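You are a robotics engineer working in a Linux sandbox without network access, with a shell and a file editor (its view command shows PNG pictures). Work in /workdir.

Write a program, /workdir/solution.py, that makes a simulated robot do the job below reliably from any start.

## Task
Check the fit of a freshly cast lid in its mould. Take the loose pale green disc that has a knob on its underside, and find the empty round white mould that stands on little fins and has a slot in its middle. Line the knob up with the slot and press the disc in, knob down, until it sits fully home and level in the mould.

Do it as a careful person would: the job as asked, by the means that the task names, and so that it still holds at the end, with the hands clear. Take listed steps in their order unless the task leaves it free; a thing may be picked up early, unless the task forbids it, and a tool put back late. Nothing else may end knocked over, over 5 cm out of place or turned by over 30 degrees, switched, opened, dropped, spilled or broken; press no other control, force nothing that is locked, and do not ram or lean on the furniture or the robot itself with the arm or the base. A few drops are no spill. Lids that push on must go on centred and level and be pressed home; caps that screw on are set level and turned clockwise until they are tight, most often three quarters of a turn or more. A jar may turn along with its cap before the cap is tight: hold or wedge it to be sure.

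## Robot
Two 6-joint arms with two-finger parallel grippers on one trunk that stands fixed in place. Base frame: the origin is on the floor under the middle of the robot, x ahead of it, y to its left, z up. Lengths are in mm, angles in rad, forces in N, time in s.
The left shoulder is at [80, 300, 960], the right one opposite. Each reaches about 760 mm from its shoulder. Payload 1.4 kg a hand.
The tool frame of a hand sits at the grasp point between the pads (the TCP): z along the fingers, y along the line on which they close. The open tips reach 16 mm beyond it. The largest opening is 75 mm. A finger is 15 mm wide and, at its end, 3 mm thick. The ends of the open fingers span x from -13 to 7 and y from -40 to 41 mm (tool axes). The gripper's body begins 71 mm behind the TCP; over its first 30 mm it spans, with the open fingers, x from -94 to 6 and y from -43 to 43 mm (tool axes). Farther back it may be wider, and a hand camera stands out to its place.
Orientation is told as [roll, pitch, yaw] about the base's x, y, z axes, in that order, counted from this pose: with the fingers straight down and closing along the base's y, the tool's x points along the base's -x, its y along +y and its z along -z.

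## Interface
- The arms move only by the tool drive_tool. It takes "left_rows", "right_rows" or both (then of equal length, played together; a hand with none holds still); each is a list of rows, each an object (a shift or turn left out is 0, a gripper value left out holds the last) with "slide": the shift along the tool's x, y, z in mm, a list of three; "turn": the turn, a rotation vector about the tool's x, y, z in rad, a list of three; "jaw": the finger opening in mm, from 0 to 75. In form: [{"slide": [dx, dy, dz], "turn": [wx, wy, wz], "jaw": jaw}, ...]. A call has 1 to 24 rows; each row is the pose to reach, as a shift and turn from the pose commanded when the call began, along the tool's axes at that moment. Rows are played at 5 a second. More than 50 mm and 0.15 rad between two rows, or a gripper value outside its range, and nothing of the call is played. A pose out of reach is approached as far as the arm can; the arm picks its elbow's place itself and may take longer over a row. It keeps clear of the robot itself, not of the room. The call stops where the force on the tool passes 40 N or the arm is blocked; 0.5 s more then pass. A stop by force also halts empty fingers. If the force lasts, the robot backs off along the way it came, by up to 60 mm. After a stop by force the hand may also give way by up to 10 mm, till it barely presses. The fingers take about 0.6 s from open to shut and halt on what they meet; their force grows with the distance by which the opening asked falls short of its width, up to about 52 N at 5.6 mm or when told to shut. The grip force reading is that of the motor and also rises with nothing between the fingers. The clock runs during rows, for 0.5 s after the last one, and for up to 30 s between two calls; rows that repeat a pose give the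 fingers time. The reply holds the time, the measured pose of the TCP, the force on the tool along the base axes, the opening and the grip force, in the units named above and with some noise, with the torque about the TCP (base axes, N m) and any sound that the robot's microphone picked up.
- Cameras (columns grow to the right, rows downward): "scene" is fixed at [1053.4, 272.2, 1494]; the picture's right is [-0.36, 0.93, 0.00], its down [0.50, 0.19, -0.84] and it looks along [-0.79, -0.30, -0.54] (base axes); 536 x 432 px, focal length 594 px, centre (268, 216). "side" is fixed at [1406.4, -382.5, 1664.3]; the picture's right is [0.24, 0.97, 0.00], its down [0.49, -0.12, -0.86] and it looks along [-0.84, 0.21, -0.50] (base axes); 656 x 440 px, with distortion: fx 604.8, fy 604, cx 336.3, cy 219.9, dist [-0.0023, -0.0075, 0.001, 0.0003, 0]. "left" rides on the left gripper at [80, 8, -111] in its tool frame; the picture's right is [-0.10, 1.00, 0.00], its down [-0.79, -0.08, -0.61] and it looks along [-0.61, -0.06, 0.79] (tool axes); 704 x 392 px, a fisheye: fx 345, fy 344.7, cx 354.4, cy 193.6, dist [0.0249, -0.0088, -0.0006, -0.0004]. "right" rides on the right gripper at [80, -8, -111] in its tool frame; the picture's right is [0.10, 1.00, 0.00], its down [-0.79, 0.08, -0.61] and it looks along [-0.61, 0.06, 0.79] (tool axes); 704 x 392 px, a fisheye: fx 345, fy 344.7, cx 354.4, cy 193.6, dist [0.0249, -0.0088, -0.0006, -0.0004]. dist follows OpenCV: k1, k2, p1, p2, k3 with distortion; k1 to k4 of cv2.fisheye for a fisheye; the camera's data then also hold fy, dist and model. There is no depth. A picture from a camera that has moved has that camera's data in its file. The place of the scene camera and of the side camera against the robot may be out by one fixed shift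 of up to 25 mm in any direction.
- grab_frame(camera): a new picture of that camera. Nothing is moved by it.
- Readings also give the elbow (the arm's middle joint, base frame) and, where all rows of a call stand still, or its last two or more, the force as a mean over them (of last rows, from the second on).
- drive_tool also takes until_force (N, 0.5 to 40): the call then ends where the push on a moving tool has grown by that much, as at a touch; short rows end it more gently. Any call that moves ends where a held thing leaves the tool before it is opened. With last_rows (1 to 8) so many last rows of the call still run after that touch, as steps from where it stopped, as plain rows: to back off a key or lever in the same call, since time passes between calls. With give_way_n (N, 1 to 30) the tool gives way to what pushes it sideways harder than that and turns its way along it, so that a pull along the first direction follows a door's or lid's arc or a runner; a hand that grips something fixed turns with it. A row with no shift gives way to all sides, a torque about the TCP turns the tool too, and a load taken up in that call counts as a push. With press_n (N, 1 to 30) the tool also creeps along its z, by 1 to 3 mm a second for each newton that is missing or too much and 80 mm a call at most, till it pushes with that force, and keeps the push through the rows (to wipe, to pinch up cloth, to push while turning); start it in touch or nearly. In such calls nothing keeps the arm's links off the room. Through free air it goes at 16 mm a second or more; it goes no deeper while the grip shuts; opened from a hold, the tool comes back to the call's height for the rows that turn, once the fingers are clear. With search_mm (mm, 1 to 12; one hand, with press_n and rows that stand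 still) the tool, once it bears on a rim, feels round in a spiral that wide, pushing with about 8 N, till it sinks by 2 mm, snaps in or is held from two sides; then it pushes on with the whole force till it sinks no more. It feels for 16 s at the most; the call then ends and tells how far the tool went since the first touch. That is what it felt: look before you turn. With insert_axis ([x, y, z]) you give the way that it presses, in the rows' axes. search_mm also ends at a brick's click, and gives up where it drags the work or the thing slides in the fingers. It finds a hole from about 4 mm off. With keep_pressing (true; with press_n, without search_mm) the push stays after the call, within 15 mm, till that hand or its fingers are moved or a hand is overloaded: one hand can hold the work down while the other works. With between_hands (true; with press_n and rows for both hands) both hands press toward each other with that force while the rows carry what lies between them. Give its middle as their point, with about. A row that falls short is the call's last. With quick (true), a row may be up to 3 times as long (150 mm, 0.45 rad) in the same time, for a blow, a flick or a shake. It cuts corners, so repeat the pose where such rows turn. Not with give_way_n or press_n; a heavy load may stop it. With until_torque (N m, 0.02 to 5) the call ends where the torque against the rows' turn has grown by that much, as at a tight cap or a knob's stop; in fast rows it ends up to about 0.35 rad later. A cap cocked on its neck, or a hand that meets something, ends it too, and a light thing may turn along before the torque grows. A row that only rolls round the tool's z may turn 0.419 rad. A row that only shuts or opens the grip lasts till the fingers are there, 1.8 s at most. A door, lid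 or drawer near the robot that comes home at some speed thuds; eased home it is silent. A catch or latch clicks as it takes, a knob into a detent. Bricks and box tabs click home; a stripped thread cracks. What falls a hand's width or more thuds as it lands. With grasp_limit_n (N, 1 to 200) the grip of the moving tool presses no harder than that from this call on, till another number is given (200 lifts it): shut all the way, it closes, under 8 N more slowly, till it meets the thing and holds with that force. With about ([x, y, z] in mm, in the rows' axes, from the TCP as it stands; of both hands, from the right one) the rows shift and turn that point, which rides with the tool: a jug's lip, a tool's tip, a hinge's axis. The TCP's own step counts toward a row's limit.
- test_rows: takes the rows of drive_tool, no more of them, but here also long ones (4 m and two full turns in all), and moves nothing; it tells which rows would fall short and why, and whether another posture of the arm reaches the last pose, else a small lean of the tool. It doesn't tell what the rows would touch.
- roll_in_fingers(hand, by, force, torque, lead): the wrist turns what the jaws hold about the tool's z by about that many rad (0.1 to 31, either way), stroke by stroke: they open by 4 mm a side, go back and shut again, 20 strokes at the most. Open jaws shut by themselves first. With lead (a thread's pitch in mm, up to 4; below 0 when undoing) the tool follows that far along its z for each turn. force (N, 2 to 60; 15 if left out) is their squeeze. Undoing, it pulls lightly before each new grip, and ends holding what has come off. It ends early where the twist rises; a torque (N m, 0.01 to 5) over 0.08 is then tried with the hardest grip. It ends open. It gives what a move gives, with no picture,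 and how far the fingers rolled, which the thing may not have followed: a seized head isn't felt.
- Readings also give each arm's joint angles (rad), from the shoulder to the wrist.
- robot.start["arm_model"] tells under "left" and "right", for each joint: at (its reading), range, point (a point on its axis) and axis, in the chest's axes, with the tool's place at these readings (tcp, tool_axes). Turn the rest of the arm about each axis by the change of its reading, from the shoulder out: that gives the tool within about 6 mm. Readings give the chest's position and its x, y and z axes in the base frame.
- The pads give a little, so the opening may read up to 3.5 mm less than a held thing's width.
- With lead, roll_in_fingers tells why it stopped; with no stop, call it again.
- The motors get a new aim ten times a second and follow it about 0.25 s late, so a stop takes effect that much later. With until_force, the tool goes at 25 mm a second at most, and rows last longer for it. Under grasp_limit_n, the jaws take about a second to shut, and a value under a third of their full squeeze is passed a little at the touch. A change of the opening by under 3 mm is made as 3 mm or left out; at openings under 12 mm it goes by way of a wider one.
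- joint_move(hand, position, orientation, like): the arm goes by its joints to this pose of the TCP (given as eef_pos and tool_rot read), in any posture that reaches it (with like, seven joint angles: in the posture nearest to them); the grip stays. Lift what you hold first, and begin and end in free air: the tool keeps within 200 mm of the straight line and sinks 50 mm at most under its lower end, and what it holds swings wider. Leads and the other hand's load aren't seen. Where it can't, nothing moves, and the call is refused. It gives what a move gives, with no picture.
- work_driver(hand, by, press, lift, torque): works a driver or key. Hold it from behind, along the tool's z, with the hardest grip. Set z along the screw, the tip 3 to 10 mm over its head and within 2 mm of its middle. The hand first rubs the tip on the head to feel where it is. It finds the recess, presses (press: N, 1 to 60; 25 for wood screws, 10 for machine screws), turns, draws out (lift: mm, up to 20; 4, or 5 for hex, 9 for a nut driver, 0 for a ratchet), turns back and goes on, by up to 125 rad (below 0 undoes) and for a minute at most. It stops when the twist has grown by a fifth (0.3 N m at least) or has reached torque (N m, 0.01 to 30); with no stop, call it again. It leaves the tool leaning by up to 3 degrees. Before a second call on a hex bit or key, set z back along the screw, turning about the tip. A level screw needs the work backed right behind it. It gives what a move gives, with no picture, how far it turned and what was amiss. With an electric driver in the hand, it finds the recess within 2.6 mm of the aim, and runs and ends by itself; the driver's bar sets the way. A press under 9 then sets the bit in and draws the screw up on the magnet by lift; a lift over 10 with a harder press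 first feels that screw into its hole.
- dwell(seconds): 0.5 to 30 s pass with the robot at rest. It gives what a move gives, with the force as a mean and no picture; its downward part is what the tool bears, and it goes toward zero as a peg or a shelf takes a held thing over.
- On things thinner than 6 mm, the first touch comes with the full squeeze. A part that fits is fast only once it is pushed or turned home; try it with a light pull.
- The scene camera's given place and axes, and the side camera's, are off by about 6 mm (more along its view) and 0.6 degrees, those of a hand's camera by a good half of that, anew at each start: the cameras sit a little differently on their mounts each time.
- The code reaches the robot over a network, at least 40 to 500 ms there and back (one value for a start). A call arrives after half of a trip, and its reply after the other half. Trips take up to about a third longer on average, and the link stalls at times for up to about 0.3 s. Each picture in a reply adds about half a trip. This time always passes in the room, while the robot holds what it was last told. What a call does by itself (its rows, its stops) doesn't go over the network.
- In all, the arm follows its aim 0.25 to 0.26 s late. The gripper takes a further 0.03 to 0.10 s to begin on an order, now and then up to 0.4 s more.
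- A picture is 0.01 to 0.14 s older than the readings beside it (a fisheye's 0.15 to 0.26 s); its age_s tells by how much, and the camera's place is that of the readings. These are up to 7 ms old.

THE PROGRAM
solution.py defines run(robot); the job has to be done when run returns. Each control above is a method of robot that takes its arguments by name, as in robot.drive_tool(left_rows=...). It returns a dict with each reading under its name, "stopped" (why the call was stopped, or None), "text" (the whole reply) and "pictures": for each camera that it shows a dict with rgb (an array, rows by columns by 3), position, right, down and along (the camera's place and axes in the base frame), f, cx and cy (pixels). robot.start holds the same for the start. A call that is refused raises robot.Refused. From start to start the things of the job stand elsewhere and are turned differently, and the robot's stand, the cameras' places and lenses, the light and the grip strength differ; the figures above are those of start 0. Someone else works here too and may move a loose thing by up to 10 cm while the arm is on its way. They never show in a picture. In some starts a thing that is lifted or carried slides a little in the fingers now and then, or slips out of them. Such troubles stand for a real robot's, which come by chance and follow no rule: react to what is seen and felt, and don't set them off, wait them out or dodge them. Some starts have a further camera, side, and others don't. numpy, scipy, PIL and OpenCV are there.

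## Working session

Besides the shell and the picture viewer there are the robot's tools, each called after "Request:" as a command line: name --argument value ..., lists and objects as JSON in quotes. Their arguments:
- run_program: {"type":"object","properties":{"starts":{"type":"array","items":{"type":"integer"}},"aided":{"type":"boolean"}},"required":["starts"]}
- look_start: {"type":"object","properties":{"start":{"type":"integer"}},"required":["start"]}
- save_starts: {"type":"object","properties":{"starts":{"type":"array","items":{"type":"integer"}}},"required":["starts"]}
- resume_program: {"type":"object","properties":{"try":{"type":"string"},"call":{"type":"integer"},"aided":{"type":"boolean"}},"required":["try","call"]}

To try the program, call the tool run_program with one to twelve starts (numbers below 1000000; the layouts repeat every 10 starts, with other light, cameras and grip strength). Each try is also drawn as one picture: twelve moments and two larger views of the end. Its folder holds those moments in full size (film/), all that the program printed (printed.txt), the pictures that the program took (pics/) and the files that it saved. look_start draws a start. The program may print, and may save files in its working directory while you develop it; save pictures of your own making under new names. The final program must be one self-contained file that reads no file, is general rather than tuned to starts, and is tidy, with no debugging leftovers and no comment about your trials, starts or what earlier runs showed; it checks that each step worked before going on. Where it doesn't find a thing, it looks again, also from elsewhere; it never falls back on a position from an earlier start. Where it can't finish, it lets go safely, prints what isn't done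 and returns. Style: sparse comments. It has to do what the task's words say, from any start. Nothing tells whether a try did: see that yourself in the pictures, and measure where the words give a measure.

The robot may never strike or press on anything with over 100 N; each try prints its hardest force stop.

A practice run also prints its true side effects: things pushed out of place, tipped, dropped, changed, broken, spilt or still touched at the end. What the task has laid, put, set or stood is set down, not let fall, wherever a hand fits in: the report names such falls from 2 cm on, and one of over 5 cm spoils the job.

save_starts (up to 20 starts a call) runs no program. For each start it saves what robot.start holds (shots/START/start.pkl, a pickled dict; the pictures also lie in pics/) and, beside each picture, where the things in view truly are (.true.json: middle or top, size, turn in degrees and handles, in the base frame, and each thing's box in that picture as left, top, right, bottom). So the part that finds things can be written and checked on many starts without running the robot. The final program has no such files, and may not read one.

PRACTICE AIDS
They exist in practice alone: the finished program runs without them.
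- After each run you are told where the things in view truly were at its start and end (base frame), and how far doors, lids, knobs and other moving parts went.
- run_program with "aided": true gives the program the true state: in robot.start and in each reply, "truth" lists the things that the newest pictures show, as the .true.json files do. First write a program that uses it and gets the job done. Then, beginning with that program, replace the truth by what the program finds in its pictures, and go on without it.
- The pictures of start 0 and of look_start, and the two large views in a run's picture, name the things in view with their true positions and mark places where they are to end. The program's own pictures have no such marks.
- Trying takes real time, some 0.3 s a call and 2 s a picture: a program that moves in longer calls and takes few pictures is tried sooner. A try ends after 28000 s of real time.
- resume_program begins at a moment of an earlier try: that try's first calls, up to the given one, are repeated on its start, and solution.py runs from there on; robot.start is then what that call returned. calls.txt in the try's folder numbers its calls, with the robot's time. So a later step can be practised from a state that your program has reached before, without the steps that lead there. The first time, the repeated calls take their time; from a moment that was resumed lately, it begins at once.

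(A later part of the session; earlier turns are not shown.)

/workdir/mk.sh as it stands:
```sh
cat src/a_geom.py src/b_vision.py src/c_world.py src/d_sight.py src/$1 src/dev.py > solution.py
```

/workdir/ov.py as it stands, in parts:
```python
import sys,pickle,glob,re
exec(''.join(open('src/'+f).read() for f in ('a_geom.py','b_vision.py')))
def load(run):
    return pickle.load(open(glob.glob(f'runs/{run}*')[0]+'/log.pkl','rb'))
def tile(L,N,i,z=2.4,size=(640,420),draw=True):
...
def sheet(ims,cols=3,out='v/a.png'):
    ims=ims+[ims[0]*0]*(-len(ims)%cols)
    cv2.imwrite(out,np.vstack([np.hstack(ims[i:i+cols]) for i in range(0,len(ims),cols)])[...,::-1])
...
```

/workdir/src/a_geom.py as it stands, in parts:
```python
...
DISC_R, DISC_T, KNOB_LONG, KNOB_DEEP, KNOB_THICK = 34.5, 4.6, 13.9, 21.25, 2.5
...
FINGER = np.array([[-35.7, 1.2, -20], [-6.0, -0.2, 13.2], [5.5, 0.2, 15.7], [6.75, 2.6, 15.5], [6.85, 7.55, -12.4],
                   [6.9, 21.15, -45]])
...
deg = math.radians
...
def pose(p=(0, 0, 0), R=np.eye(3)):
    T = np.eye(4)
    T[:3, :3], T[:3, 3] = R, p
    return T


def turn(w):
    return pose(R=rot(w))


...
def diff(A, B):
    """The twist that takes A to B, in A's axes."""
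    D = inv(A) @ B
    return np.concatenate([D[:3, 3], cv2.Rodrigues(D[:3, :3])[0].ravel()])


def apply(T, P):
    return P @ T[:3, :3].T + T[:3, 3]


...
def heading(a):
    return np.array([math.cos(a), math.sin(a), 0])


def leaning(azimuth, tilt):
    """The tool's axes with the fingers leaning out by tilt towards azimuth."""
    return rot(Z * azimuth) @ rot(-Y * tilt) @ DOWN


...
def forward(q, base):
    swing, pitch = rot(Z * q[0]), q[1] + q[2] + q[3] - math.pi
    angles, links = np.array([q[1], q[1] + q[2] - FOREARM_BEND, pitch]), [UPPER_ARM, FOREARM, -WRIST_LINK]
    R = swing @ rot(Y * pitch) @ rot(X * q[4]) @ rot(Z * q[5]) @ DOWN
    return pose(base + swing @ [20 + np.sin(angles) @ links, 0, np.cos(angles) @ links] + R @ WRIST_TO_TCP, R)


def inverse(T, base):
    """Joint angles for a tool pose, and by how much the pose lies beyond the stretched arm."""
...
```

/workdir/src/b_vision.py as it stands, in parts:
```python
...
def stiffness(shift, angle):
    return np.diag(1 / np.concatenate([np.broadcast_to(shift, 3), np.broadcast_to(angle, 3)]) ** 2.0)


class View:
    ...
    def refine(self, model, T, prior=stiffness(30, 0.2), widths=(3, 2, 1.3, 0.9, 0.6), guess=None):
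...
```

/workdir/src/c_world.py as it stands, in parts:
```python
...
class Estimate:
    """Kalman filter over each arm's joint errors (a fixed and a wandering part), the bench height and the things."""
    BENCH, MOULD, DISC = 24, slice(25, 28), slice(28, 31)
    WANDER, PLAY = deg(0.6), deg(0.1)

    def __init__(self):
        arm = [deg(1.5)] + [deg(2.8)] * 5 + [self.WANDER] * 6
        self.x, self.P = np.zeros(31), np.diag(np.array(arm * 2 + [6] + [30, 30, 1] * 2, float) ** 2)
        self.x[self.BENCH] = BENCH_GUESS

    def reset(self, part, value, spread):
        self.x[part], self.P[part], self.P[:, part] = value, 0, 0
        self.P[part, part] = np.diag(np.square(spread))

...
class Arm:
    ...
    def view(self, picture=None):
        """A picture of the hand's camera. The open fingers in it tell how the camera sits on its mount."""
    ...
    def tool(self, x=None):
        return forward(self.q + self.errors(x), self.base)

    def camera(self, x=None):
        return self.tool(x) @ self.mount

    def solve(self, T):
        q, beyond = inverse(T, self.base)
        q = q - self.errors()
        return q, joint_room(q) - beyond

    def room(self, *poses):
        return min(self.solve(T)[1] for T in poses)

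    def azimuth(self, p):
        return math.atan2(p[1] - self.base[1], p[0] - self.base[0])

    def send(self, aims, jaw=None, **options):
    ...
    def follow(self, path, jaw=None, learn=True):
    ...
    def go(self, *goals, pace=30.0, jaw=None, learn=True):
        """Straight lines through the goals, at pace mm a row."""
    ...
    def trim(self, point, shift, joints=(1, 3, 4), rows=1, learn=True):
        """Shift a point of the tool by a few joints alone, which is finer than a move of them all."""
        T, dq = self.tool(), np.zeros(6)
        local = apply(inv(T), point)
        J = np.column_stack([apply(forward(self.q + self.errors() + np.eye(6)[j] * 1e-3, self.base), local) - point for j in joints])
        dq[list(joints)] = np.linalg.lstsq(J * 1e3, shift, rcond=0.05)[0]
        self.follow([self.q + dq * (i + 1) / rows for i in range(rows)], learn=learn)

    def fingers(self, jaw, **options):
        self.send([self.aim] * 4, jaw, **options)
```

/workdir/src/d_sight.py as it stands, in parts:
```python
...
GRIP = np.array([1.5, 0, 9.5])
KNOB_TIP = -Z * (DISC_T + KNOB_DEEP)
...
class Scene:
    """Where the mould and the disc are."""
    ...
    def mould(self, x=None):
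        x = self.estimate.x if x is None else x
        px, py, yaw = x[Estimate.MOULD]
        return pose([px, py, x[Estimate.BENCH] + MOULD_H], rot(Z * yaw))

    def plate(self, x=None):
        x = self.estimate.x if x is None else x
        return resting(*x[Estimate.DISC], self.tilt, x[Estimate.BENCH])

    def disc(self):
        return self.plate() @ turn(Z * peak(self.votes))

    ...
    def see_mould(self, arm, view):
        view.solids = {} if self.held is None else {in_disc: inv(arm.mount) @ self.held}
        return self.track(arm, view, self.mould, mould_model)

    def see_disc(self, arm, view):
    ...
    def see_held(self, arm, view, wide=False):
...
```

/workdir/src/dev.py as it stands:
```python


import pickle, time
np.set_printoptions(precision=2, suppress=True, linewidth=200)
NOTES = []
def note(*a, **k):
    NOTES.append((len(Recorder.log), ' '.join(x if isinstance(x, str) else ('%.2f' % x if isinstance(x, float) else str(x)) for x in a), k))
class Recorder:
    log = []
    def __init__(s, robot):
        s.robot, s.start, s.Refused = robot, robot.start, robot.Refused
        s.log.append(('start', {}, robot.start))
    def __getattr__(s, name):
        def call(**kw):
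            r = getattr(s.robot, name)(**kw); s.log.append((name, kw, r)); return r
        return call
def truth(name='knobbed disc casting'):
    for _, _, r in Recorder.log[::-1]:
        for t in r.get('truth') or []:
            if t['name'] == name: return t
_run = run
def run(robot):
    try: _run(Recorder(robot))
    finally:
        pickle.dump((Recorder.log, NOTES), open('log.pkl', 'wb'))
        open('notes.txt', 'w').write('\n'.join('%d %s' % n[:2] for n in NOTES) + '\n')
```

View /workdir/v/a.png

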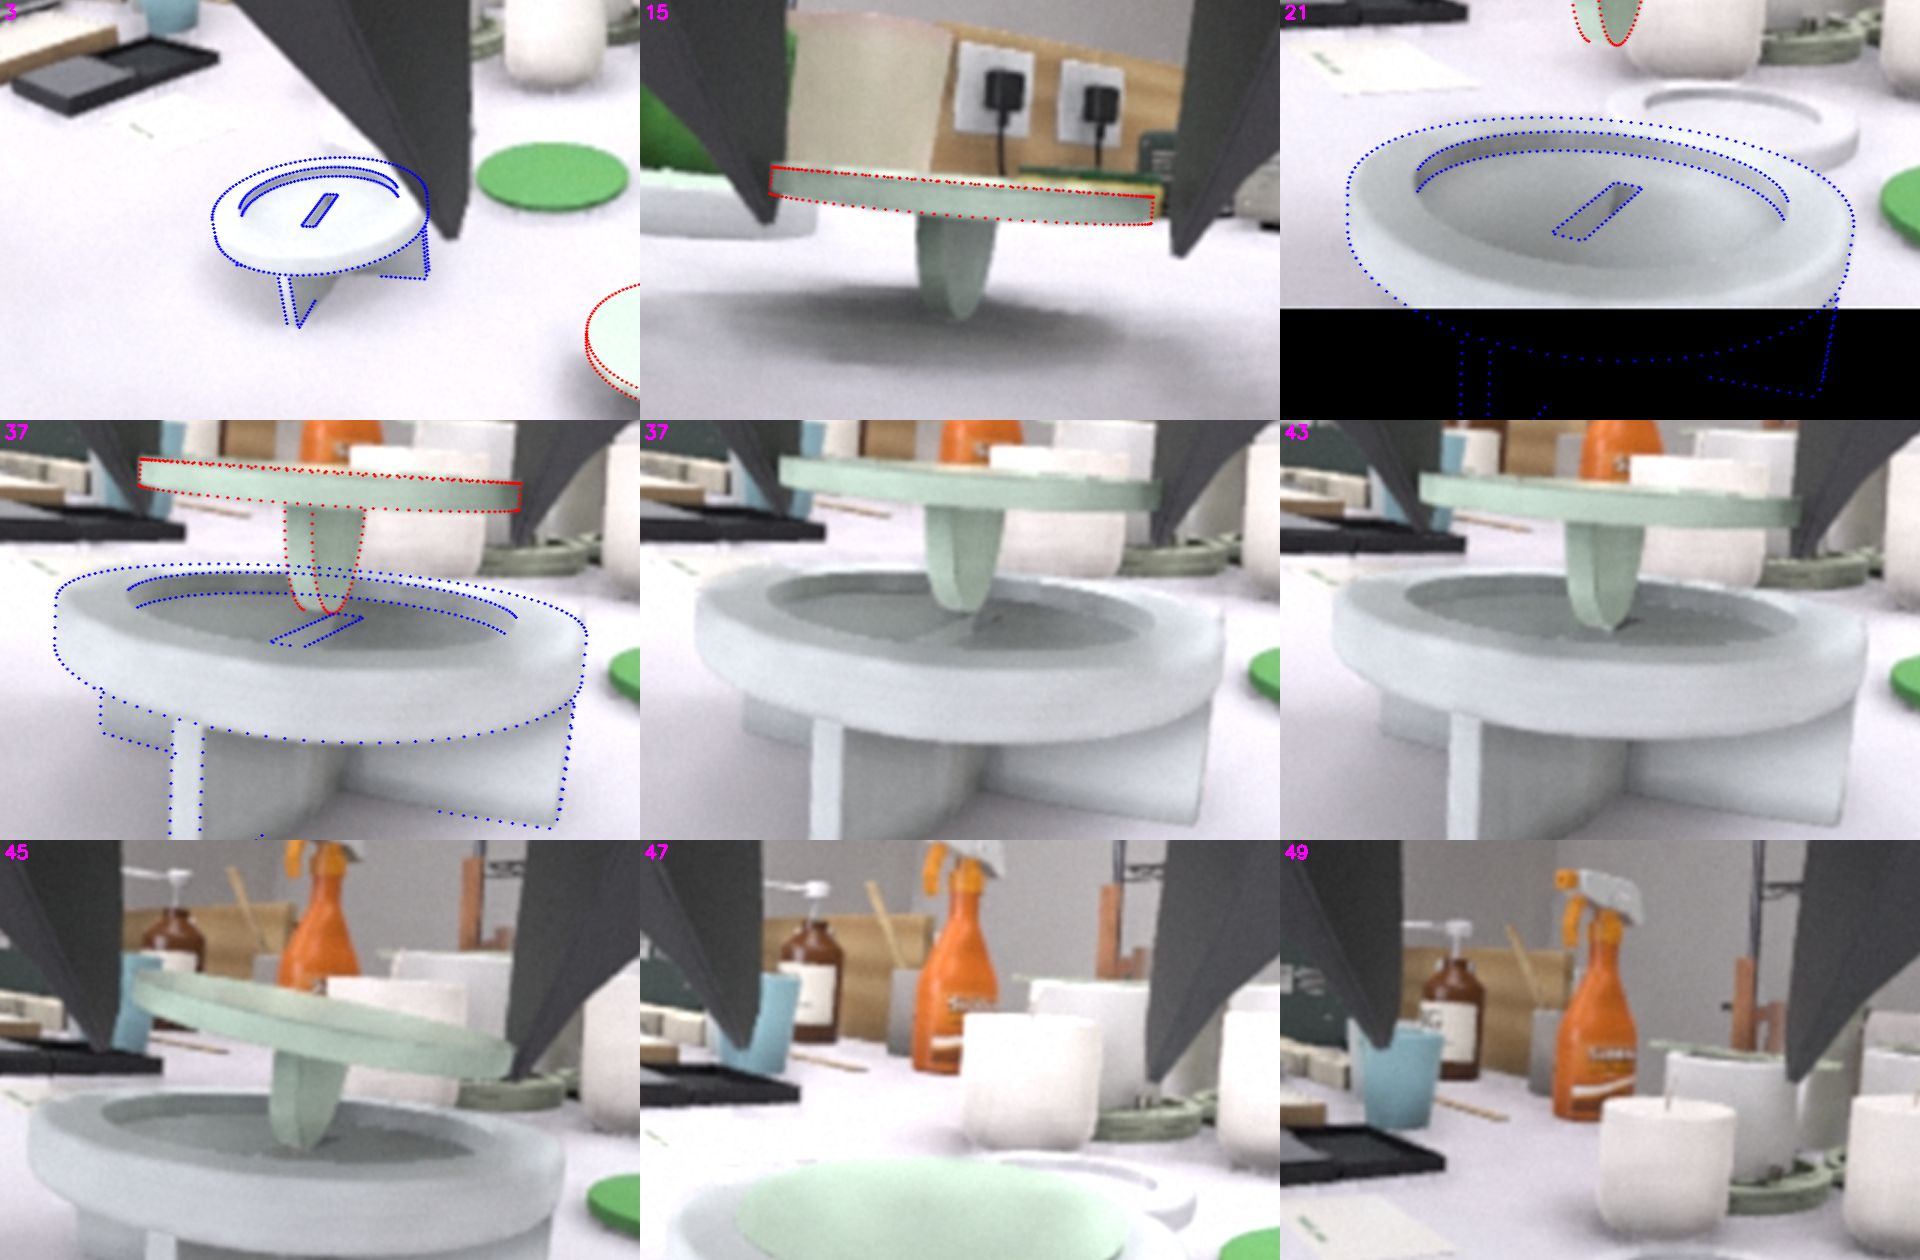

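```bash
cd /workdir && sed -i 's/WANDER, PLAY = deg(0.6), deg(0.1)/WANDER, PLAY = deg(0.4), deg(0.08)/' src/c_world.py && cat > src/x2.py <<'E'
def grasp(azimuth, tilt):
    return pose(-Z * DISC_T / 2, leaning(azimuth, tilt)) @ pose(-GRIP)
def raised(T, h): return pose(Z * h) @ T
def run(robot):
    s = Scene(robot); est = s.estimate
    d, m = truth(), truth('mould knob small')
    est.reset(est.DISC, d['centre'][:2] + [0], [3, 3, 1]); est.reset(est.MOULD, m['top'][:2] + [deg(m['yaw'] + 90)], [3, 3, .05])
    note('true spin', (d['yaw'] + 90) % 180)
    for b in s.arms:
        T = b.tool()
        if T[2, 3] < 1000: b.go(pose([T[0, 3] - 30, T[1, 3], 1020], leaning(0, deg(15))))
    def plan(arms):
        best = []
        for a in arms:
          for phi in np.arange(0, 6.28, .05):
            for tilt in range(30, 58, 3):
                G = grasp(phi, deg(tilt))
                for k in (0, 1):
                    M = s.mould() @ turn(Z * k * math.pi)
                    best.append((min(a.room(s.disc() @ G, raised(M @ G, 38), raised(M @ G, 10)), 20) - .5 * abs(tilt - 40) - 5 * abs(a.solve(M @ G)[0][4]), phi, tilt, k, s.arms.index(a)))
        return max(best)
    a = s.arms[plan(s.arms)[4]]; o = s.arms[1 - s.arms.index(a)]
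    def look(mould=True):
        v = a.view()
        ok = s.see_disc(a, v) if s.held is None else s.see_held(a, v)
        if mould: s.see_mould(a, v)
        return ok
    def survey(b, p, da, back, up, tilt):
        az = b.azimuth(p) + da
        for extra in range(0, 300, 10):
            T = pose(p - heading(az) * (back + extra) + Z * up, leaning(az, deg(tilt)))
            if b.room(T) > 8: return b.go(T)
    home = o.tool(); survey(o, s.mould()[:3, 3], 0, 120, 90, 30); s.see_mould(o, o.view()); o.go(home)
    p = s.plate()[:3, 3]
    survey(a, p, 0, 110, 100, 28); look()
    for da in (.5, -.5):
        survey(a, p, da, 70, 25, 48); look()
    _, phi, tilt, k, _ = best = plan([a]); note('plan', best); G = grasp(phi, deg(tilt))
    def tr():
        t = truth(); m = truth('mould knob small'); return 'truth %s %s %s | %s %s' % (t['centre'], t['yaw'], t['tilt'], m['top'], m['yaw'])
    def pick():
        for back in (50, 20, 0):
            a.go(s.disc() @ G @ pose(-Z * back), pace=25 if back > 30 else 8); look(False)
            note('back', back, diff(s.disc() @ G @ pose(-Z * back), a.tool()) * [1, 1, 1, 57, 57, 57], tr())
            if truth()['tilt'] > 5: return False
        s.held = inv(a.tool()) @ s.disc()
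        a.fingers(62); note('grip', a.jaw)
        a.go(raised(a.tool(), 15), pace=8); s.see_held(a, a.view(), True); note('in hand', diff(inv(G), s.held) * [1, 1, 1, 57, 57, 57], tr())
        return True
    if not pick(): return
    def over(h): return s.mould() @ turn(Z * k * math.pi) @ pose(Z * h) @ inv(s.held)
    def rel(): return inv(s.mould() @ turn(Z * k * math.pi)) @ a.tool() @ s.held
    def say(tag):
        D = rel(); note('SAY', tag, 'tip', apply(D, KNOB_TIP), np.degrees(diff(np.eye(4), D)[3:]), 'F', a.force, tr(), rel=D, k=k, eye=(inv(s.mould() @ turn(Z * k * math.pi)) @ a.camera())[:3, 3])
    def observe():
        v = o.view(); keep = s.held; s.held = inv(o.tool()) @ a.tool() @ keep; f = s.see_mould(o, v)
        if f:
            M = f.T @ turn(Z * k * math.pi); v.solids = {in_mould: f.T}
            g = max((v.refine(disc_model, M @ rel() @ pose(e), stiffness(3, .03), (3, 2, 1.3, .9, .6)) for e in (0 * X, 2 * X, -2 * X, 2 * Y, -2 * Y)), key=lambda f: f.mass); D = inv(M) @ g.T
            note('OBS', g.score, apply(D, KNOB_TIP), np.degrees(diff(np.eye(4), D)[3:]), 'eye', inv(M)[:3, 3], T=g.T, model='disc_model', rel=D, eye=inv(M)[:3, 3])
        s.held = keep
    a.go(raised(a.tool(), 30)); a.go(over(45)); look()
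    survey(o, s.mould()[:3, 3], 0, 130, 45, 42)
    for h in (34, 26):
        a.go(over(h), pace=6); look(); say('hover'); observe()
    M = s.mould() @ turn(Z * k * math.pi)
    for i in range(2):
        tip = apply(rel(), KNOB_TIP); e = np.array([0, 2.5, -1.2]) - tip
        a.trim(apply(M, tip), M[:3, :3] @ e); look(); say('trim')
    observe()
    tip = apply(a.tool() @ s.held, KNOB_TIP)
    a.trim(tip, -Z * 6, (1,), 3, False); look(); say('down')
    aim = a.aim + np.eye(6)[1] * (a.lag[0, 1] + .012)
    T = forward(aim, a.base)
    path = [inverse(pose(-M[:3, 1] * u) @ T, a.base)[0] for u in np.linspace(0, 11, 12)]
    for i in range(0, 12, 4):
        a.send(path[i:i + 4]); look(); say('slide')
    a.follow([a.q], learn=False); look(); say('rest')
    if rel()[2, 3] > 19: return
    for i in range(2):
        h = rel()[2, 3]; a.go(over(10.5), pace=3, learn=False); look(); say('in')
    a.fingers(75); s.held = None; a.view(); note(tr())
    a.go(raised(a.tool(), 20), pace=8)
    a.go(raised(a.tool(), 10) @ pose(-Z * 40), jaw=0); a.view(); o.view(); note(tr())
    P = pose(s.mould()[:3, 3], a.tool()[:3, :3]) @ pose(-FINGER[3] * [1, 0, 1])
    a.go(raised(P, 8), pace=10); a.view()
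    for push in (6, 15):
        a.send([a.aim] * 8, press_n=push, insert_axis=(a.tool()[:3, :3].T @ -Z).tolist()); note('press', a.force, diff(P, a.tool()), Recorder.log[-1][2]['text'][-150:].replace('\n', ' '), a.stopped); a.view(); note(tr())
    a.aim = a.q; a.go(raised(P, 25), learn=False); a.go(raised(P, 20) @ pose(-Z * 30), jaw=75); a.view(); o.view(); note(tr())
E
sh mk.sh x2.py
```

```text
(no output)
```

Request:
run_program --starts '[2,4,8]' --aided true

```text
start 2: the program ran to its end; ended at 86 s after 63 calls; force stops 0; side effects: mould knob small is still touched; picture: runs/008_start2/film.png
truly, at the start (base frame, mm): knobbed disc casting middle [587.0, -129.0, 913.0], turned -143.0 degrees; mould knob small top [583.0, 43.0, 930.0], turned -64.0 degrees; vibrator switch middle [625.0, -570.0, 929.0], turned to -0.0 degrees (shut 0.0, open 50.0); ink pad middle [649.0, 405.0, 907.0], turned -90.0 degrees; vibration dial middle [627.0, -622.0, 934.0], turned to 0.0 degrees (shut 0.0, open 120.0); mould drawer middle [553.0, 290.0, 775.0], slid to 0.0 (shut 0.0, open 360.0)
truly, at the end (base frame, mm): knobbed disc casting middle [584.0, 43.0, 922.0], turned -64.0 degrees; mould knob small top [584.0, 43.0, 930.0], turned -64.0 degrees; small finned lid mould middle [584.0, 43.0, 917.0], turned -64.0 degrees; flat pot lid middle [718.0, 5.0, 903.0], turned -90.0 degrees; small flat lid mould middle [723.0, 120.0, 905.0], turned -90.0 degrees; flat disc casting middle [752.0, -109.0, 912.0], turned -90.0 degrees; large flat lid mould middle [752.0, -109.0, 907.0], turned -90.0 degrees; thank-you card middle [655.0, 275.0, 900.0], turned -96.0 degrees; mould drawer middle [553.0, 290.0, 775.0], slid to 0.0 (shut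 0.0, open 360.0); small candle middle [788.0, 197.0, 933.0], turned 10.0 degrees; large candle middle [871.0, 96.0, 937.0], turned -75.0 degrees; knobbed pot lid middle [870.0, -96.0, 916.0], turned -70.0 degrees; finishing drawer middle [553.0, -290.0, 775.0], slid to 0.0 (shut 0.0, open 360.0); ink pad middle [649.0, 405.0, 907.0], turned -90.0 degrees; fourth pin of the small stand middle [848.0, 249.0, 919.0], slid to 0.0 (shut -10.0, open 15.0); small fluted pot middle [937.0, -43.0, 943.0], turned -90.0 degrees
truly, parts that move: vibrator switch turns from 0 (shut) to 50 (open) degrees: -0 at the start, -0 to -0 on the way, -0 at the end; vibration dial turns from 0 (shut) to 120 (open) degrees: 0 at the start, 0 to 0 on the way, 0 at the end; mould drawer slides from 0 (shut) to 360 (open) mm: 0 at the start, 0 to 0 on the way, 0 at the end; ink pad lid turns from 0 (shut) to 180 (open) degrees: 180 at the start, 180 to 180 on the way, 180 at the end; fourth pin of the small stand slides from -10 (shut) to 15 (open) mm: 0 at the start, 0 to 0 on the way, 0 at the end; finishing drawer slides from 0 (shut) to 360 (open) mm: 0 at the start, 0 to 0 on the way, 0 at the end; vibrating plate slides from -2 (shut) to 5 (open) mm: 0 at the start, 0 to 0 on the way, 0 at the end; large candle wick turns from -85 (shut) to 68 (open) degrees: 0 at the start, 0 to 0 on the way, 0 at the end

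start 4: the program ran to its end; ended at 113 s after 63 calls; force stops 0; side effects: none; picture: runs/008_start4/film.png
truly, at the start (base frame, mm): knobbed disc casting middle [544.0, -61.0, 913.0], turned -62.0 degrees; mould knob small top [593.0, 141.0, 930.0], turned -90.0 degrees; small finned lid mould middle [593.0, 141.0, 917.0], turned -90.0 degrees; mould drawer middle [553.0, 290.0, 775.0], slid to 0.0 (shut 0.0, open 360.0); thank-you card middle [655.0, 275.0, 900.0], turned -96.0 degrees; ink pad middle [649.0, 405.0, 907.0], turned -90.0 degrees; vibrator switch middle [625.0, -570.0, 929.0], turned to -0.0 degrees (shut 0.0, open 50.0); vibration dial middle [627.0, -622.0, 934.0], turned to 0.0 degrees (shut 0.0, open 120.0); finishing drawer middle [553.0, -290.0, 775.0], slid to 0.0 (shut 0.0, open 360.0); ink pad lid middle [722.0, 405.0, 903.0], turned to 180.0 degrees (shut 0.0, open 180.0)
truly, at the end (base frame, mm): knobbed disc casting middle [592.0, 139.0, 922.0], turned -93.0 degrees; mould knob small top [593.0, 138.0, 930.0], turned -93.0 degrees; small finned lid mould middle [593.0, 138.0, 917.0], turned -93.0 degrees; thank-you card middle [655.0, 275.0, 900.0], turned -96.0 degrees; small flat lid mould middle [723.0, 120.0, 905.0], turned -90.0 degrees; flat pot lid middle [718.0, 5.0, 903.0], turned -90.0 degrees; small candle wick middle [786.0, 196.0, 973.0], turned to 0.0 degrees (shut -85.0, open 68.0); small candle middle [788.0, 197.0, 933.0], turned 10.0 degrees; ink pad middle [649.0, 405.0, 907.0], turned -90.0 degrees; ink pad lid middle [722.0, 405.0, 903.0], turned to 180.0 degrees (shut 0.0, open 180.0); fourth pin of the small stand middle [848.0, 249.0, 919.0], slid to 0.0 (shut -10.0, open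 15.0); large candle middle [871.0, 96.0, 937.0], turned -75.0 degrees; flat disc casting middle [752.0, -109.0, 912.0], turned -90.0 degrees; large flat lid mould middle [752.0, -109.0, 907.0], turned -90.0 degrees; wooden wick middle [895.0, 234.0, 984.0], turned -91.0 degrees; small candle mould middle [894.0, 237.0, 950.0], turned -104.0 degrees
truly, parts that move: mould drawer slides from 0 (shut) to 360 (open) mm: 0 at the start, 0 to 0 on the way, 0 at the end; vibrator switch turns from 0 (shut) to 50 (open) degrees: -0 at the start, -0 to -0 on the way, -0 at the end; vibration dial turns from 0 (shut) to 120 (open) degrees: 0 at the start, 0 to 0 on the way, 0 at the end; finishing drawer slides from 0 (shut) to 360 (open) mm: 0 at the start, 0 to 0 on the way, 0 at the end; ink pad lid turns from 0 (shut) to 180 (open) degrees: 180 at the start, 180 to 180 on the way, 180 at the end; small candle wick turns from -85 (shut) to 68 (open) degrees: 0 at the start, 0 to 0 on the way, 0 at the end; first pin of the small stand slides from -10 (shut) to 15 (open) mm: 0 at the start, 0 to 0 on the way, 0 at the end; fourth pin of the small stand slides from -10 (shut) to 15 (open) mm: 0 at the start, 0 to 0 on the way, 0 at the end

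start 8: the program ran to its end; ended at 61 s after 43 calls; force stops 0; side effects: casting knob is still touched; picture: runs/008_start8/film.png
truly, at the start (base frame, mm): knobbed disc casting middle [481.0, -140.0, 913.0], turned 106.0 degrees; mould knob small top [444.0, 51.0, 930.0], turned 73.0 degrees; small finned lid mould middle [444.0, 51.0, 917.0], turned 73.0 degrees; mould drawer middle [553.0, 240.0, 775.0], slid to 0.0 (shut 0.0, open 360.0); ink pad middle [649.0, 355.0, 907.0], turned -90.0 degrees; thank-you card middle [655.0, 225.0, 900.0], turned -96.0 degrees; ink pad lid middle [722.0, 355.0, 903.0], turned to 180.0 degrees (shut 0.0, open 180.0); finishing drawer middle [553.0, -340.0, 775.0], slid to 0.0 (shut 0.0, open 360.0); gift box lid middle [675.0, 510.0, 910.0], turned -87.0 degrees; vibrator switch middle [625.0, -620.0, 929.0], turned to -0.0 degrees (shut 0.0, open 50.0)
truly, at the end (base frame, mm): knobbed disc casting middle [448.0, 56.0, 943.0], turned 71.0 degrees; mould knob small top [444.0, 51.0, 930.0], turned 73.0 degrees; small finned lid mould middle [444.0, 51.0, 917.0], turned 73.0 degrees; thank-you card middle [655.0, 225.0, 900.0], turned -96.0 degrees; small flat lid mould middle [723.0, 70.0, 905.0], turned -90.0 degrees; mould drawer middle [553.0, 240.0, 775.0], slid to 0.0 (shut 0.0, open 360.0); flat pot lid middle [718.0, -45.0, 903.0], turned -90.0 degrees; small candle middle [788.0, 147.0, 933.0], turned 10.0 degrees; ink pad middle [649.0, 355.0, 907.0], turned -90.0 degrees; flat disc casting middle [752.0, -159.0, 912.0], turned -90.0 degrees; large flat lid mould middle [752.0, -159.0, 907.0], turned -90.0 degrees; ink pad lid middle [722.0, 355.0, 903.0], turned to 180.0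 degrees (shut 0.0, open 180.0); large candle middle [871.0, 46.0, 937.0], turned -75.0 degrees; finishing drawer middle [553.0, -340.0, 775.0], slid to 0.0 (shut 0.0, open 360.0)
truly, parts that move: mould drawer slides from 0 (shut) to 360 (open) mm: 0 at the start, 0 to 0 on the way, 0 at the end; ink pad lid turns from 0 (shut) to 180 (open) degrees: 180 at the start, 180 to 180 on the way, 180 at the end; finishing drawer slides from 0 (shut) to 360 (open) mm: 0 at the start, 0 to 0 on the way, 0 at the end; vibrator switch turns from 0 (shut) to 50 (open) degrees: -0 at the start, -0 to -0 on the way, -0 at the end
```

```bash
cd /workdir && for d in runs/008*; do echo $d; grep -v -E "^[0-9]+ (held|mould_model|plate_model|spin|back [25]0)" $d/notes.txt | cut -c1-170; done
```

```text
runs/008_start2
1 true spin 127.00
10 plan (np.float64(12.381702558327488), np.float64(3.4000000000000004), 54, 1, 1)
16 back 0 [-4.01  1.58 -0.95 -0.24 -0.46  0.85] truth [587.0, -129.0, 913.0] -143.0 0 | [583.0, 43.0, 930.0] -64.0
17 grip 67.70
19 in hand [ 1.44  0.53 -2.78  0.67 -0.39  1.11] truth [586.0, -129.0, 925.0] -143.0 0 | [583.0, 43.0, 930.0] -64.0
25 SAY hover tip [1.35 0.04 4.82] [ 0.21 -0.25 -0.19] F [-3.3 -2.2 -1.2] truth [585.0, 45.0, 952.0] -64.0 0 | [583.0, 43.0, 930.0] -64.0
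26 OBS 0.00 [-123.2   -29.15   24.81] [ 4.   12.05 65.15] eye [ 159.1  -217.65   73.68]
28 SAY hover tip [0.91 0.07 0.09] [-0.04 -0.01  0.05] F [-5.5 -3.4 -2.1] truth [585.0, 45.0, 947.0] -64.0 0 | [583.0, 43.0, 930.0] -64.0
29 OBS 0.00 [-127.37  -30.52   19.3 ] [ 3.68 12.75 65.9 ] eye [ 159.01 -217.84   73.87]
31 SAY trim tip [ 0.27  3.33 -0.14] [ 0.5   0.17 -0.99] F [ 3.2  1.1 -0.4] truth [587.0, 43.0, 947.0] -65.0 1 | [583.0, 43.0, 930.0] -64.0
33 SAY trim tip [ 0.2   2.05 -1.91] [ 0.29 -0.03 -0.76] F [-6.3 -4.8 -2. ] truth [586.0, 44.0, 945.0] -64.0 0 | [583.0, 43.0, 930.0] -64.0
34 OBS 0.00 [-130.84  -27.57   15.48] [ 4.22 12.66 64.73] eye [ 159.89 -217.53   73.93]
36 SAY down tip [ 1.1   2.5  -6.28] [ 1.74 -4.3   0.42] F [-4.9 -2.9 -2.5] truth [587.0, 44.0, 943.0] -64.0 0 | [583.0, 43.0, 930.0] -64.0
38 SAY slide tip [  1.81   2.75 -13.5 ] [ 2.68 -4.78  0.22] F [-3.2 -2.5  0.1] truth [587.0, 44.0, 935.0] -64.0 1 | [583.0, 43.0, 930.0] -64.0
40 SAY slide tip [  2.19   1.4  -15.7 ] [ 2.53 -4.89 -0.02] F [-1.7 -0.4  0.5] truth [586.0, 45.0, 934.0] -64.0 1 | [583.0, 43.0, 930.0] -64.0
42 SAY slide tip [  2.04   1.43 -16.28] [ 2.61 -5.02 -0.78] F [-4.6 -4.9 -1.1] truth [586.0, 45.0, 933.0] -65.0 1 | [583.0, 43.0, 930.0] -64.0
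44 SAY rest tip [  2.24   1.59 -16.28] [ 2.7  -4.96 -0.91] F [1.6 1.2 0.8] truth [586.0, 45.0, 933.0] -65.0 1 | [583.0, 43.0, 930.0] -64.0
46 SAY in tip [  1.17   1.35 -18.39] [ 0.51 -0.36  0.43] F [-0.3 -0.7 -1.2] truth [586.0, 45.0, 932.0] -64.0 4 | [583.0, 43.0, 930.0] -64.0
48 SAY in tip [  0.32   0.65 -17.04] [-1.06 -0.68  0.43] F [-4.2 -1.9 -0.8] truth [587.0, 45.0, 932.0] -65.0 4 | [583.0, 44.0, 930.0] -64.0
50 truth [584.0, 44.0, 922.0] -65.0 0 | [583.0, 44.0, 930.0] -64.0
54 truth [584.0, 44.0, 922.0] -65.0 0 | [583.0, 44.0, 930.0] -64.0
57 press [4.5 1.4 2.7] [-1.06 -0.44  0.44  0.   -0.04 -0.  ]  allow a turn about the tool's z of: [2.094, -1.92] chest position: [0.1, -0.0, 960.2] chest axes: [[1.0, 0.0
58 truth [584.0, 44.0, 922.0] -65.0 0 | [583.0, 44.0, 930.0] -64.0
59 press [ 3.7  1.8 10.2] [-4.18 -2.08 10.41  0.01 -0.14 -0.02]  turn about the tool's z of: [2.094, -1.92] chest position: [-0.1, -0.0, 960.2] chest axes: [[1.0, 0.0, 0.
60 truth [584.0, 44.0, 922.0] -65.0 0 | [583.0, 44.0, 930.0] -64.0
64 truth [584.0, 43.0, 922.0] -64.0 0 | [584.0, 43.0, 930.0] -64.0
runs/008_start4
1 true spin 28.00
10 plan (np.float64(16.89637473610107), np.float64(5.45), 42, 0, 0)
16 back 0 [ 0.42  0.71  4.3   0.06 -0.05 -0.31] truth [544.0, -61.0, 913.0] -62.0 0 | [593.0, 141.0, 930.0] -90.0
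17 grip 67.90
19 in hand [-1.2   1.18  3.17  0.39 -0.33 -0.55] truth [542.0, -58.0, 928.0] -62.0 1 | [593.0, 141.0, 930.0] -90.0
25 SAY hover tip [-0.31 -0.22  5.56] [-0.29  0.19  0.39] F [ 7.5 -1.1  2.6] truth [595.0, 138.0, 952.0] -91.0 1 | [593.0, 141.0, 930.0] -90.0
26 OBS 0.26 [ 85.09 -94.62 -13.19] [ -5.54   0.24 -85.9 ] eye [-193.11 -172.84   77.23]
28 SAY hover tip [-0.03  0.83 -3.44] [0.36 0.17 0.26] F [-2.   0.8 -2.2] truth [595.0, 139.0, 943.0] -92.0 1 | [593.0, 141.0, 930.0] -90.0
29 OBS 0.16 [ 84.69 -91.86 -28.11] [  0.93   0.25 -86.42] eye [-192.37 -173.76   77.08]
31 SAY trim tip [-0.6   1.49 -3.2 ] [0.43 0.21 0.14] F [ 2.8 -0.2  0.4] truth [594.0, 140.0, 943.0] -91.0 1 | [593.0, 141.0, 930.0] -90.0
33 SAY trim tip [-0.78  3.04 -3.82] [0.72 0.44 0.17] F [ 8.6 -1.1  1.8] truth [595.0, 141.0, 943.0] -91.0 1 | [593.0, 141.0, 930.0] -90.0
34 OBS 0.18 [ 85.88 -85.66 -29.76] [  2.68  -1.03 -86.76] eye [-192.9  -173.08   76.95]
36 SAY down tip [-2.7   2.78 -9.74] [0.69 1.12 0.31] F [-3.6  0.5 -2.3] truth [592.0, 141.0, 937.0] -91.0 2 | [593.0, 141.0, 930.0] -90.0
38 SAY slide tip [ -2.25   2.13 -10.05] [0.86 1.13 0.22] F [-1.9  0.7  1.3] truth [593.0, 140.0, 936.0] -91.0 2 | [593.0, 141.0, 930.0] -90.0
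40 SAY slide tip [  0.02   1.74 -10.42] [1.09 0.88 0.76] F [-6.5  1.5 -1.2] truth [595.0, 140.0, 936.0] -91.0 2 | [593.0, 140.0, 930.0] -90.0
42 SAY slide tip [  0.25   1.58 -10.7 ] [1.36 0.82 1.41] F [-4.2  1.6  0.4] truth [596.0, 139.0, 936.0] -91.0 2 | [594.0, 140.0, 930.0] -91.0
44 SAY rest tip [  0.38   1.86 -10.63] [1.48 0.75 1.58] F [ 5.3 -0.2  1.7] truth [596.0, 138.0, 936.0] -91.0 2 | [594.0, 139.0, 930.0] -91.0
46 SAY in tip [  1.37   1.69 -10.89] [ 0.17 -0.25  0.82] F [ 5.1 -0.1  2.1] truth [597.0, 137.0, 935.0] -92.0 1 | [594.0, 138.0, 930.0] -92.0
48 SAY in tip [  2.02   1.8  -11.37] [ 0.39 -0.57  0.29] F [1.1 0.7 1.6] truth [598.0, 137.0, 936.0] -93.0 1 | [594.0, 137.0, 930.0] -92.0
50 truth [595.0, 136.0, 927.0] -92.0 1 | [593.0, 135.0, 930.0] -92.0
54 truth [594.0, 135.0, 925.0] -92.0 5 | [592.0, 135.0, 930.0] -93.0
57 press [ 4.6 -1.1  4.6] [-5.38 -1.01  0.72 -0.01 -0.03  0.01] turn about the tool's z of: [1.571, -2.618] chest position: [-0.1, -0.1, 959.9] chest axes: [[1.0, 0.0, 0.
58 truth [594.0, 135.0, 925.0] -92.0 5 | [592.0, 135.0, 930.0] -93.0
59 press [1.9 0.3 8.5] [-10.74   1.57   8.24  -0.03  -0.1    0.04] turn about the tool's z of: [1.571, -2.618] chest position: [-0.2, -0.1, 959.9] chest axes: [[1.0, 0.0,
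60 truth [595.0, 135.0, 925.0] -92.0 5 | [592.0, 135.0, 930.0] -93.0
64 truth [592.0, 139.0, 922.0] -93.0 0 | [593.0, 138.0, 930.0] -93.0
runs/008_start8
1 true spin 16.00
10 plan (np.float64(19.40983423153354), np.float64(1.05), 39, 1, 1)
16 back 0 [-0.82 -0.59 -1.47  0.42  0.01 -0.16] truth [481.0, -140.0, 913.0] 106.0 0 | [444.0, 51.0, 930.0] 73.0
17 grip 67.20
19 in hand [ 1.32  2.63 -2.17  0.22 -0.36  0.09] truth [480.0, -139.0, 926.0] 104.0 0 | [444.0, 51.0, 930.0] 73.0
25 SAY hover tip [ 1.37 -2.56  5.47] [-0.25 -0.11 -0.18] F [-0.1 -1.2 -0.8] truth [447.0, 51.0, 951.0] 70.0 1 | [444.0, 51.0, 930.0] 73.0
26 OBS 0.24 [ 64.26  94.54 -10.73] [-1.54  2.59 75.91] eye [-244.02   85.61   71.76]
28 SAY hover tip [-1.53  0.9  -2.69] [0.03 0.3  0.13] F [-5.2 -4.  -2.6] truth [445.0, 55.0, 943.0] 71.0 1 | [444.0, 51.0, 930.0] 73.0
29 OBS 0.26 [ 57.88  94.51 -10.72] [ 0.6   1.28 76.84] eye [-243.83   85.58   71.78]
31 SAY trim tip [-0.52  2.26 -1.66] [ 0.49  0.02 -0.22] F [-0.3 -0.6 -1. ] truth [447.0, 56.0, 944.0] 71.0 0 | [444.0, 51.0, 930.0] 73.0
33 SAY trim tip [ 0.26  2.55 -0.62] [ 0.58 -0.14 -0.58] F [ 0.6  0.9 -0.3] truth [448.0, 56.0, 945.0] 71.0 0 | [444.0, 51.0, 930.0] 73.0
34 OBS 0.24 [ 58.26 104.67 -11.16] [ 1.04  2.61 76.03] eye [-243.52   84.76   71.54]
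36 SAY down tip [ 0.29  2.65 -2.57] [ 0.46 -0.13 -0.92] F [-4.1 -3.4 -1.7] truth [448.0, 56.0, 943.0] 71.0 0 | [444.0, 51.0, 930.0] 73.0
38 SAY slide tip [ 0.65  3.21 -2.66] [ 0.64 -0.07 -0.98] F [2.5 2.9 4.5] truth [448.0, 56.0, 941.0] 71.0 0 | [444.0, 51.0, 929.0] 73.0
40 SAY slide tip [ 0.76  3.54 -2.62] [ 1.17 -0.37 -1.17] F [2.1 3.5 3.6] truth [448.0, 57.0, 941.0] 71.0 0 | [444.0, 51.0, 929.0] 73.0
42 SAY slide tip [ 0.87  3.48 -2.63] [ 1.75 -0.51 -1.14] F [3.5 4.7 3.2] truth [448.0, 57.0, 941.0] 71.0 1 | [444.0, 51.0, 929.0] 73.0
44 SAY rest tip [ 0.93  3.71 -2.7 ] [ 1.77 -0.55 -1.38] F [-2.8 -2.1 -2.2] truth [448.0, 56.0, 943.0] 71.0 1 | [444.0, 51.0, 930.0] 73.0
```

```bash
cd /workdir && cat > t10.py <<'E'
from ov import *
np.set_printoptions(precision=2,suppress=True,linewidth=200)
ims=[]
def mk(L,i):
    side=L[i-1][1]['camera'];return View(L[i-1][2]['pictures'][side])
PAIRS=[]
for run in ('008_start2','008_start4','008_start8'):
    L,N=load(run)
    for n in N:
        if not n[1].startswith('OBS'): continue
        j=n[0];S=[m for m in N if m[0]==j-1 and m[1].startswith('SAY')][0][2];K=turn(Z*S['k']*math.pi);out=[];pair=[]
        for i in (j-1,j):
            v=mk(L,i);M=[m for m in N if m[0]==i and m[2].get('model')=='mould_model'][0][2]['T']@K
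            D=M@S['rel']
            if i<j: D=[m for m in N if m[0]==i and m[2].get('model')=='disc_model'][0][2]['T']
            for it in range(2):
                v.solids={in_mould:M};g=best_fit=max((v.refine(disc_model,D@pose(e),stiffness(3,.03)) for e in (0*X,2*X,-2*X,2*Y,-2*Y)),key=lambda f:f.mass);D=g.T
                v.solids={in_disc:D};f=v.refine(mould_model,M,stiffness(3,.03));M=f.T
            R=inv(M)@D;out.append((apply(R,KNOB_TIP),inv(M)[:3,3],g.score,f.score,np.degrees(diff(np.eye(4),R)[3:])));pair.append([v,M,D])
            if len(ims)<2 or (i==j and n is [m for m in N if m[1].startswith('OBS')][0]): ims.append(tile(L,[(i,'',dict(T=D,model='disc_model')),(i,'',dict(T=M,model='mould_model'))],i,3 if i<j else 4))
        (p,e,*a),(q,f,*b)=out
        s=np.linalg.lstsq(np.c_[p-e,-(q-f)],q-p,rcond=None)[0];PAIRS.append(pair)
        print(run,p,q,'scale',s*100,'res',p+(p-e)*s[0]-q-(q-f)*s[1],'%.2f %.2f %.2f %.2f'%(a[0],a[1],b[0],b[1]),a[2],b[2])
sheet(ims,2)
E
python t10.py
```

```text
Traceback (most recent call last):
  File "/workdir/t10.py", line 19, in <module>
    R=inv(M)@D;out.append((apply(R,KNOB_TIP),inv(M)[:3,3],g.score,f.score,np.degrees(diff(np.eye(4),R)[3:])));pair.append([v,M,D])
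                                   ^^^^^^^^
NameError: name 'KNOB_TIP' is not defined. Did you mean: 'KNOB_DEEP'?
```

View /workdir/v/a.png

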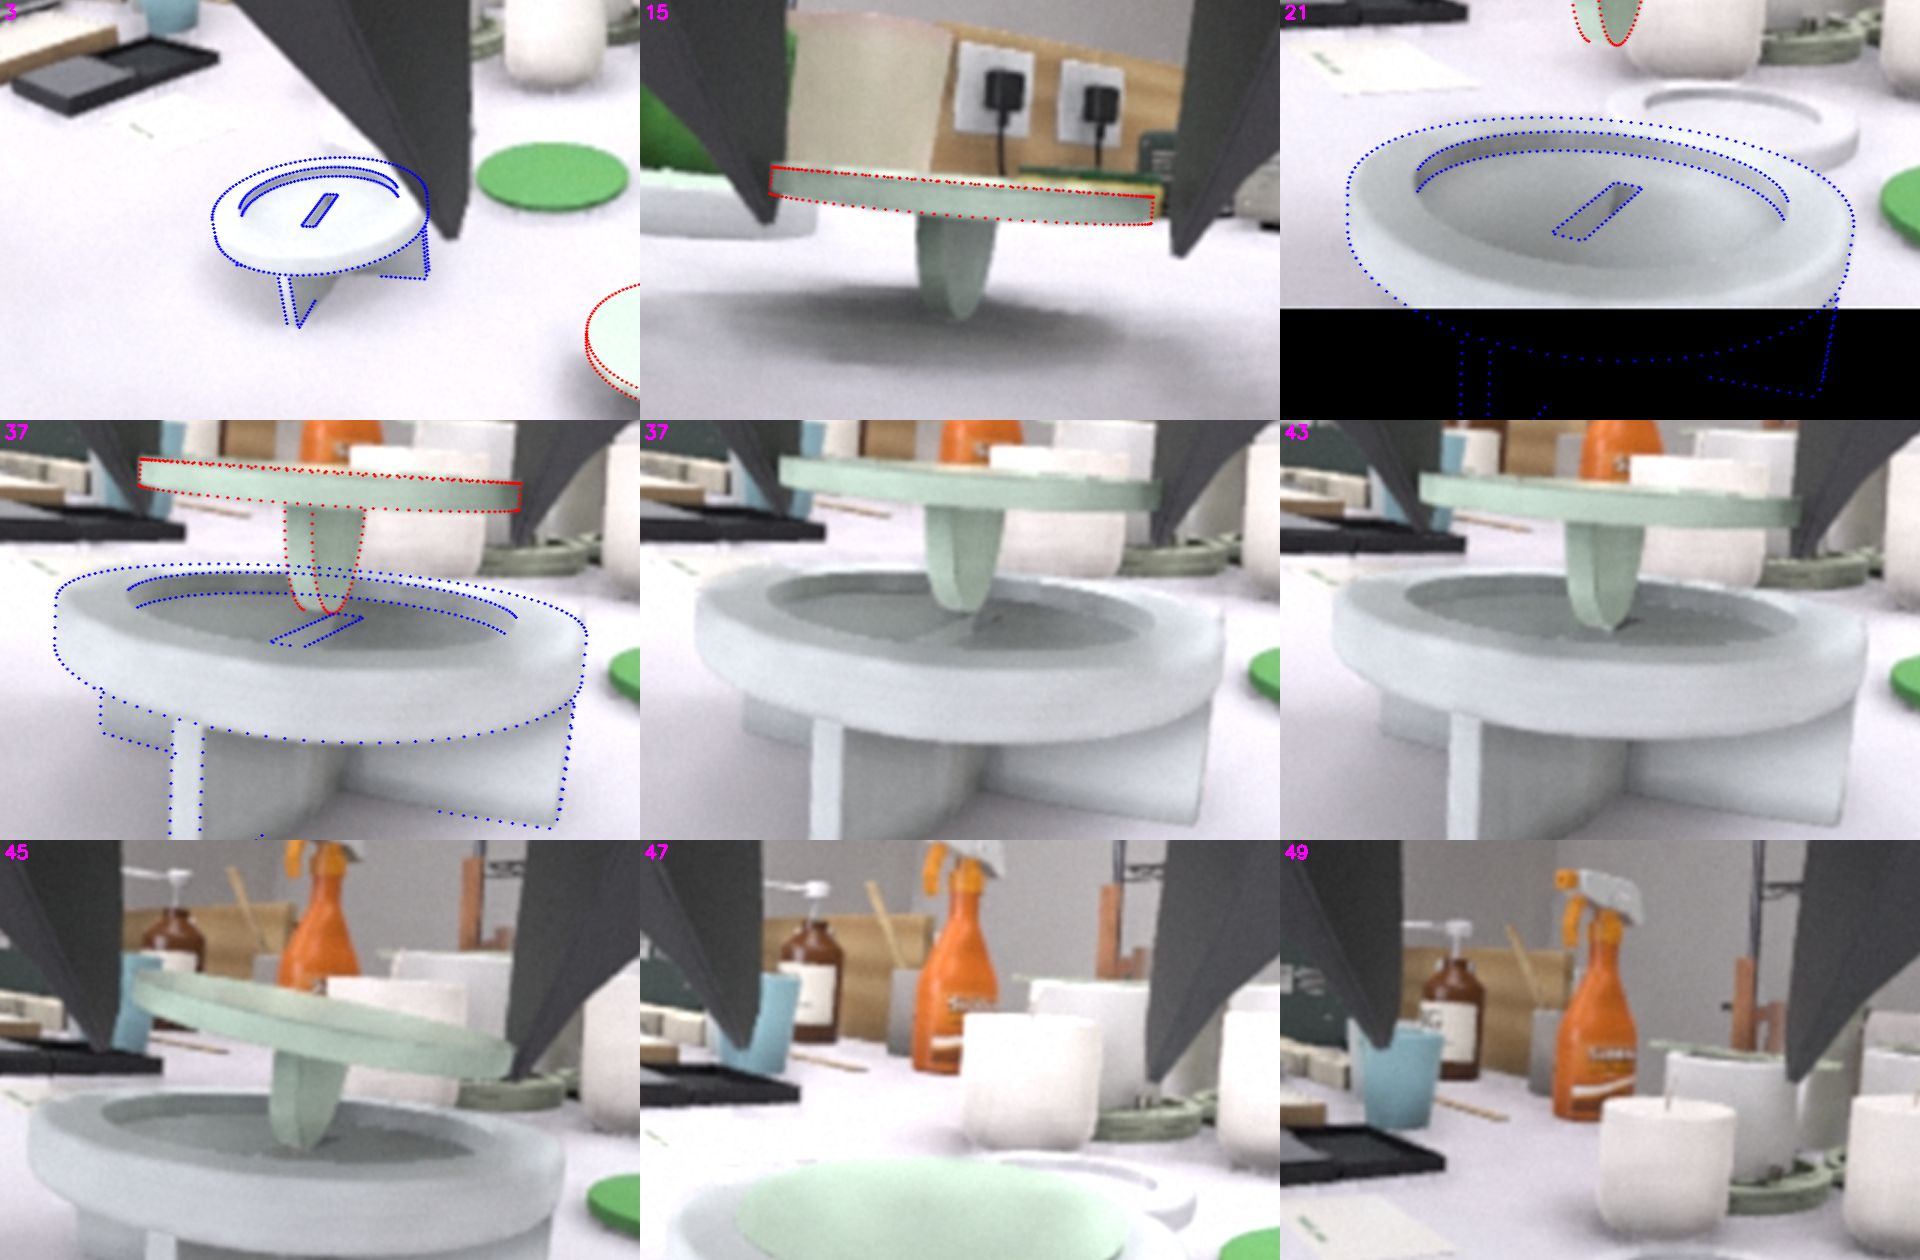

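```bash
cd /workdir && sed -i "s/for f in ('a_geom.py','b_vision.py')/for f in ('a_geom.py','b_vision.py','c_world.py','d_sight.py')/" ov.py && python t10.py
```

```text
008_start2 [ 1.35 -0.02  4.76] [ 1.16 -6.05  5.69] scale [2.63 2.3 ] res [ 0.08 -0.03 -0.28] 0.60 0.45 0.53 0.52 [ 0.38  0.26 -0.25] [0.83 0.38 0.69]
008_start2 [0.88 0.05 0.07] [ 0.47 -5.28  1.02] scale [2.45 2.  ] res [ 0.1  -0.04 -0.34] 0.60 0.48 0.47 0.55 [-0.04  0.31  0.06] [0.41 0.6  0.42]
008_start2 [ 0.25  2.12 -1.88] [-0.34 -3.17 -1.03] scale [2.53 1.95] res [ 0.08 -0.04 -0.28] 0.58 0.43 0.46 0.54 [ 0.28  0.24 -0.92] [0.77 0.63 0.36]
008_start4 [-0.38 -0.1   5.62] [-4.42 -8.08  6.24] scale [2.61 3.2 ] res [ 0.11 -0.03  0.21] 0.55 0.60 0.45 0.63 [-0.41  0.18  0.27] [-0.08  0.48 -0.2 ]
008_start4 [-0.03  0.86 -3.42] [-4.5  -6.97 -1.88] scale [2.16 3.35] res [-0.06  0.01 -0.12] 0.58 0.52 0.41 0.69 [0.27 0.18 0.54] [0.84 0.11 0.03]
008_start4 [-0.8   3.06 -3.82] [-5.84 -6.08 -2.37] scale [2.67 3.81] res [ 0.03 -0.01  0.05] 0.52 0.52 0.38 0.66 [ 0.74  0.52 -0.33] [ 1.06  0.51 -0.54]
008_start8 [ 1.29 -2.69  5.5 ] [-1.77  2.27  4.92] scale [2.61 1.97] res [-0.02 -0.02 -0.05] 0.53 0.56 0.49 0.59 [-0.12 -0.29 -0.57] [-0.78 -0.33 -2.88]
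008_start8 [-1.62  0.83 -2.65] [-3.24  5.15 -3.56] scale [2.55 1.34] res [0.01 0.01 0.02] 0.56 0.53 0.48 0.60 [ 0.3   0.09 -0.75] [-0.8  -0.21  0.15]
008_start8 [ 0.2   2.57 -0.61] [-1.98  7.33 -1.5 ] scale [2.76 1.62] res [0.02 0.02 0.06] 0.55 0.51 0.49 0.62 [ 0.7  -0.34 -1.58] [-0.32 -0.58 -1.6 ]
```

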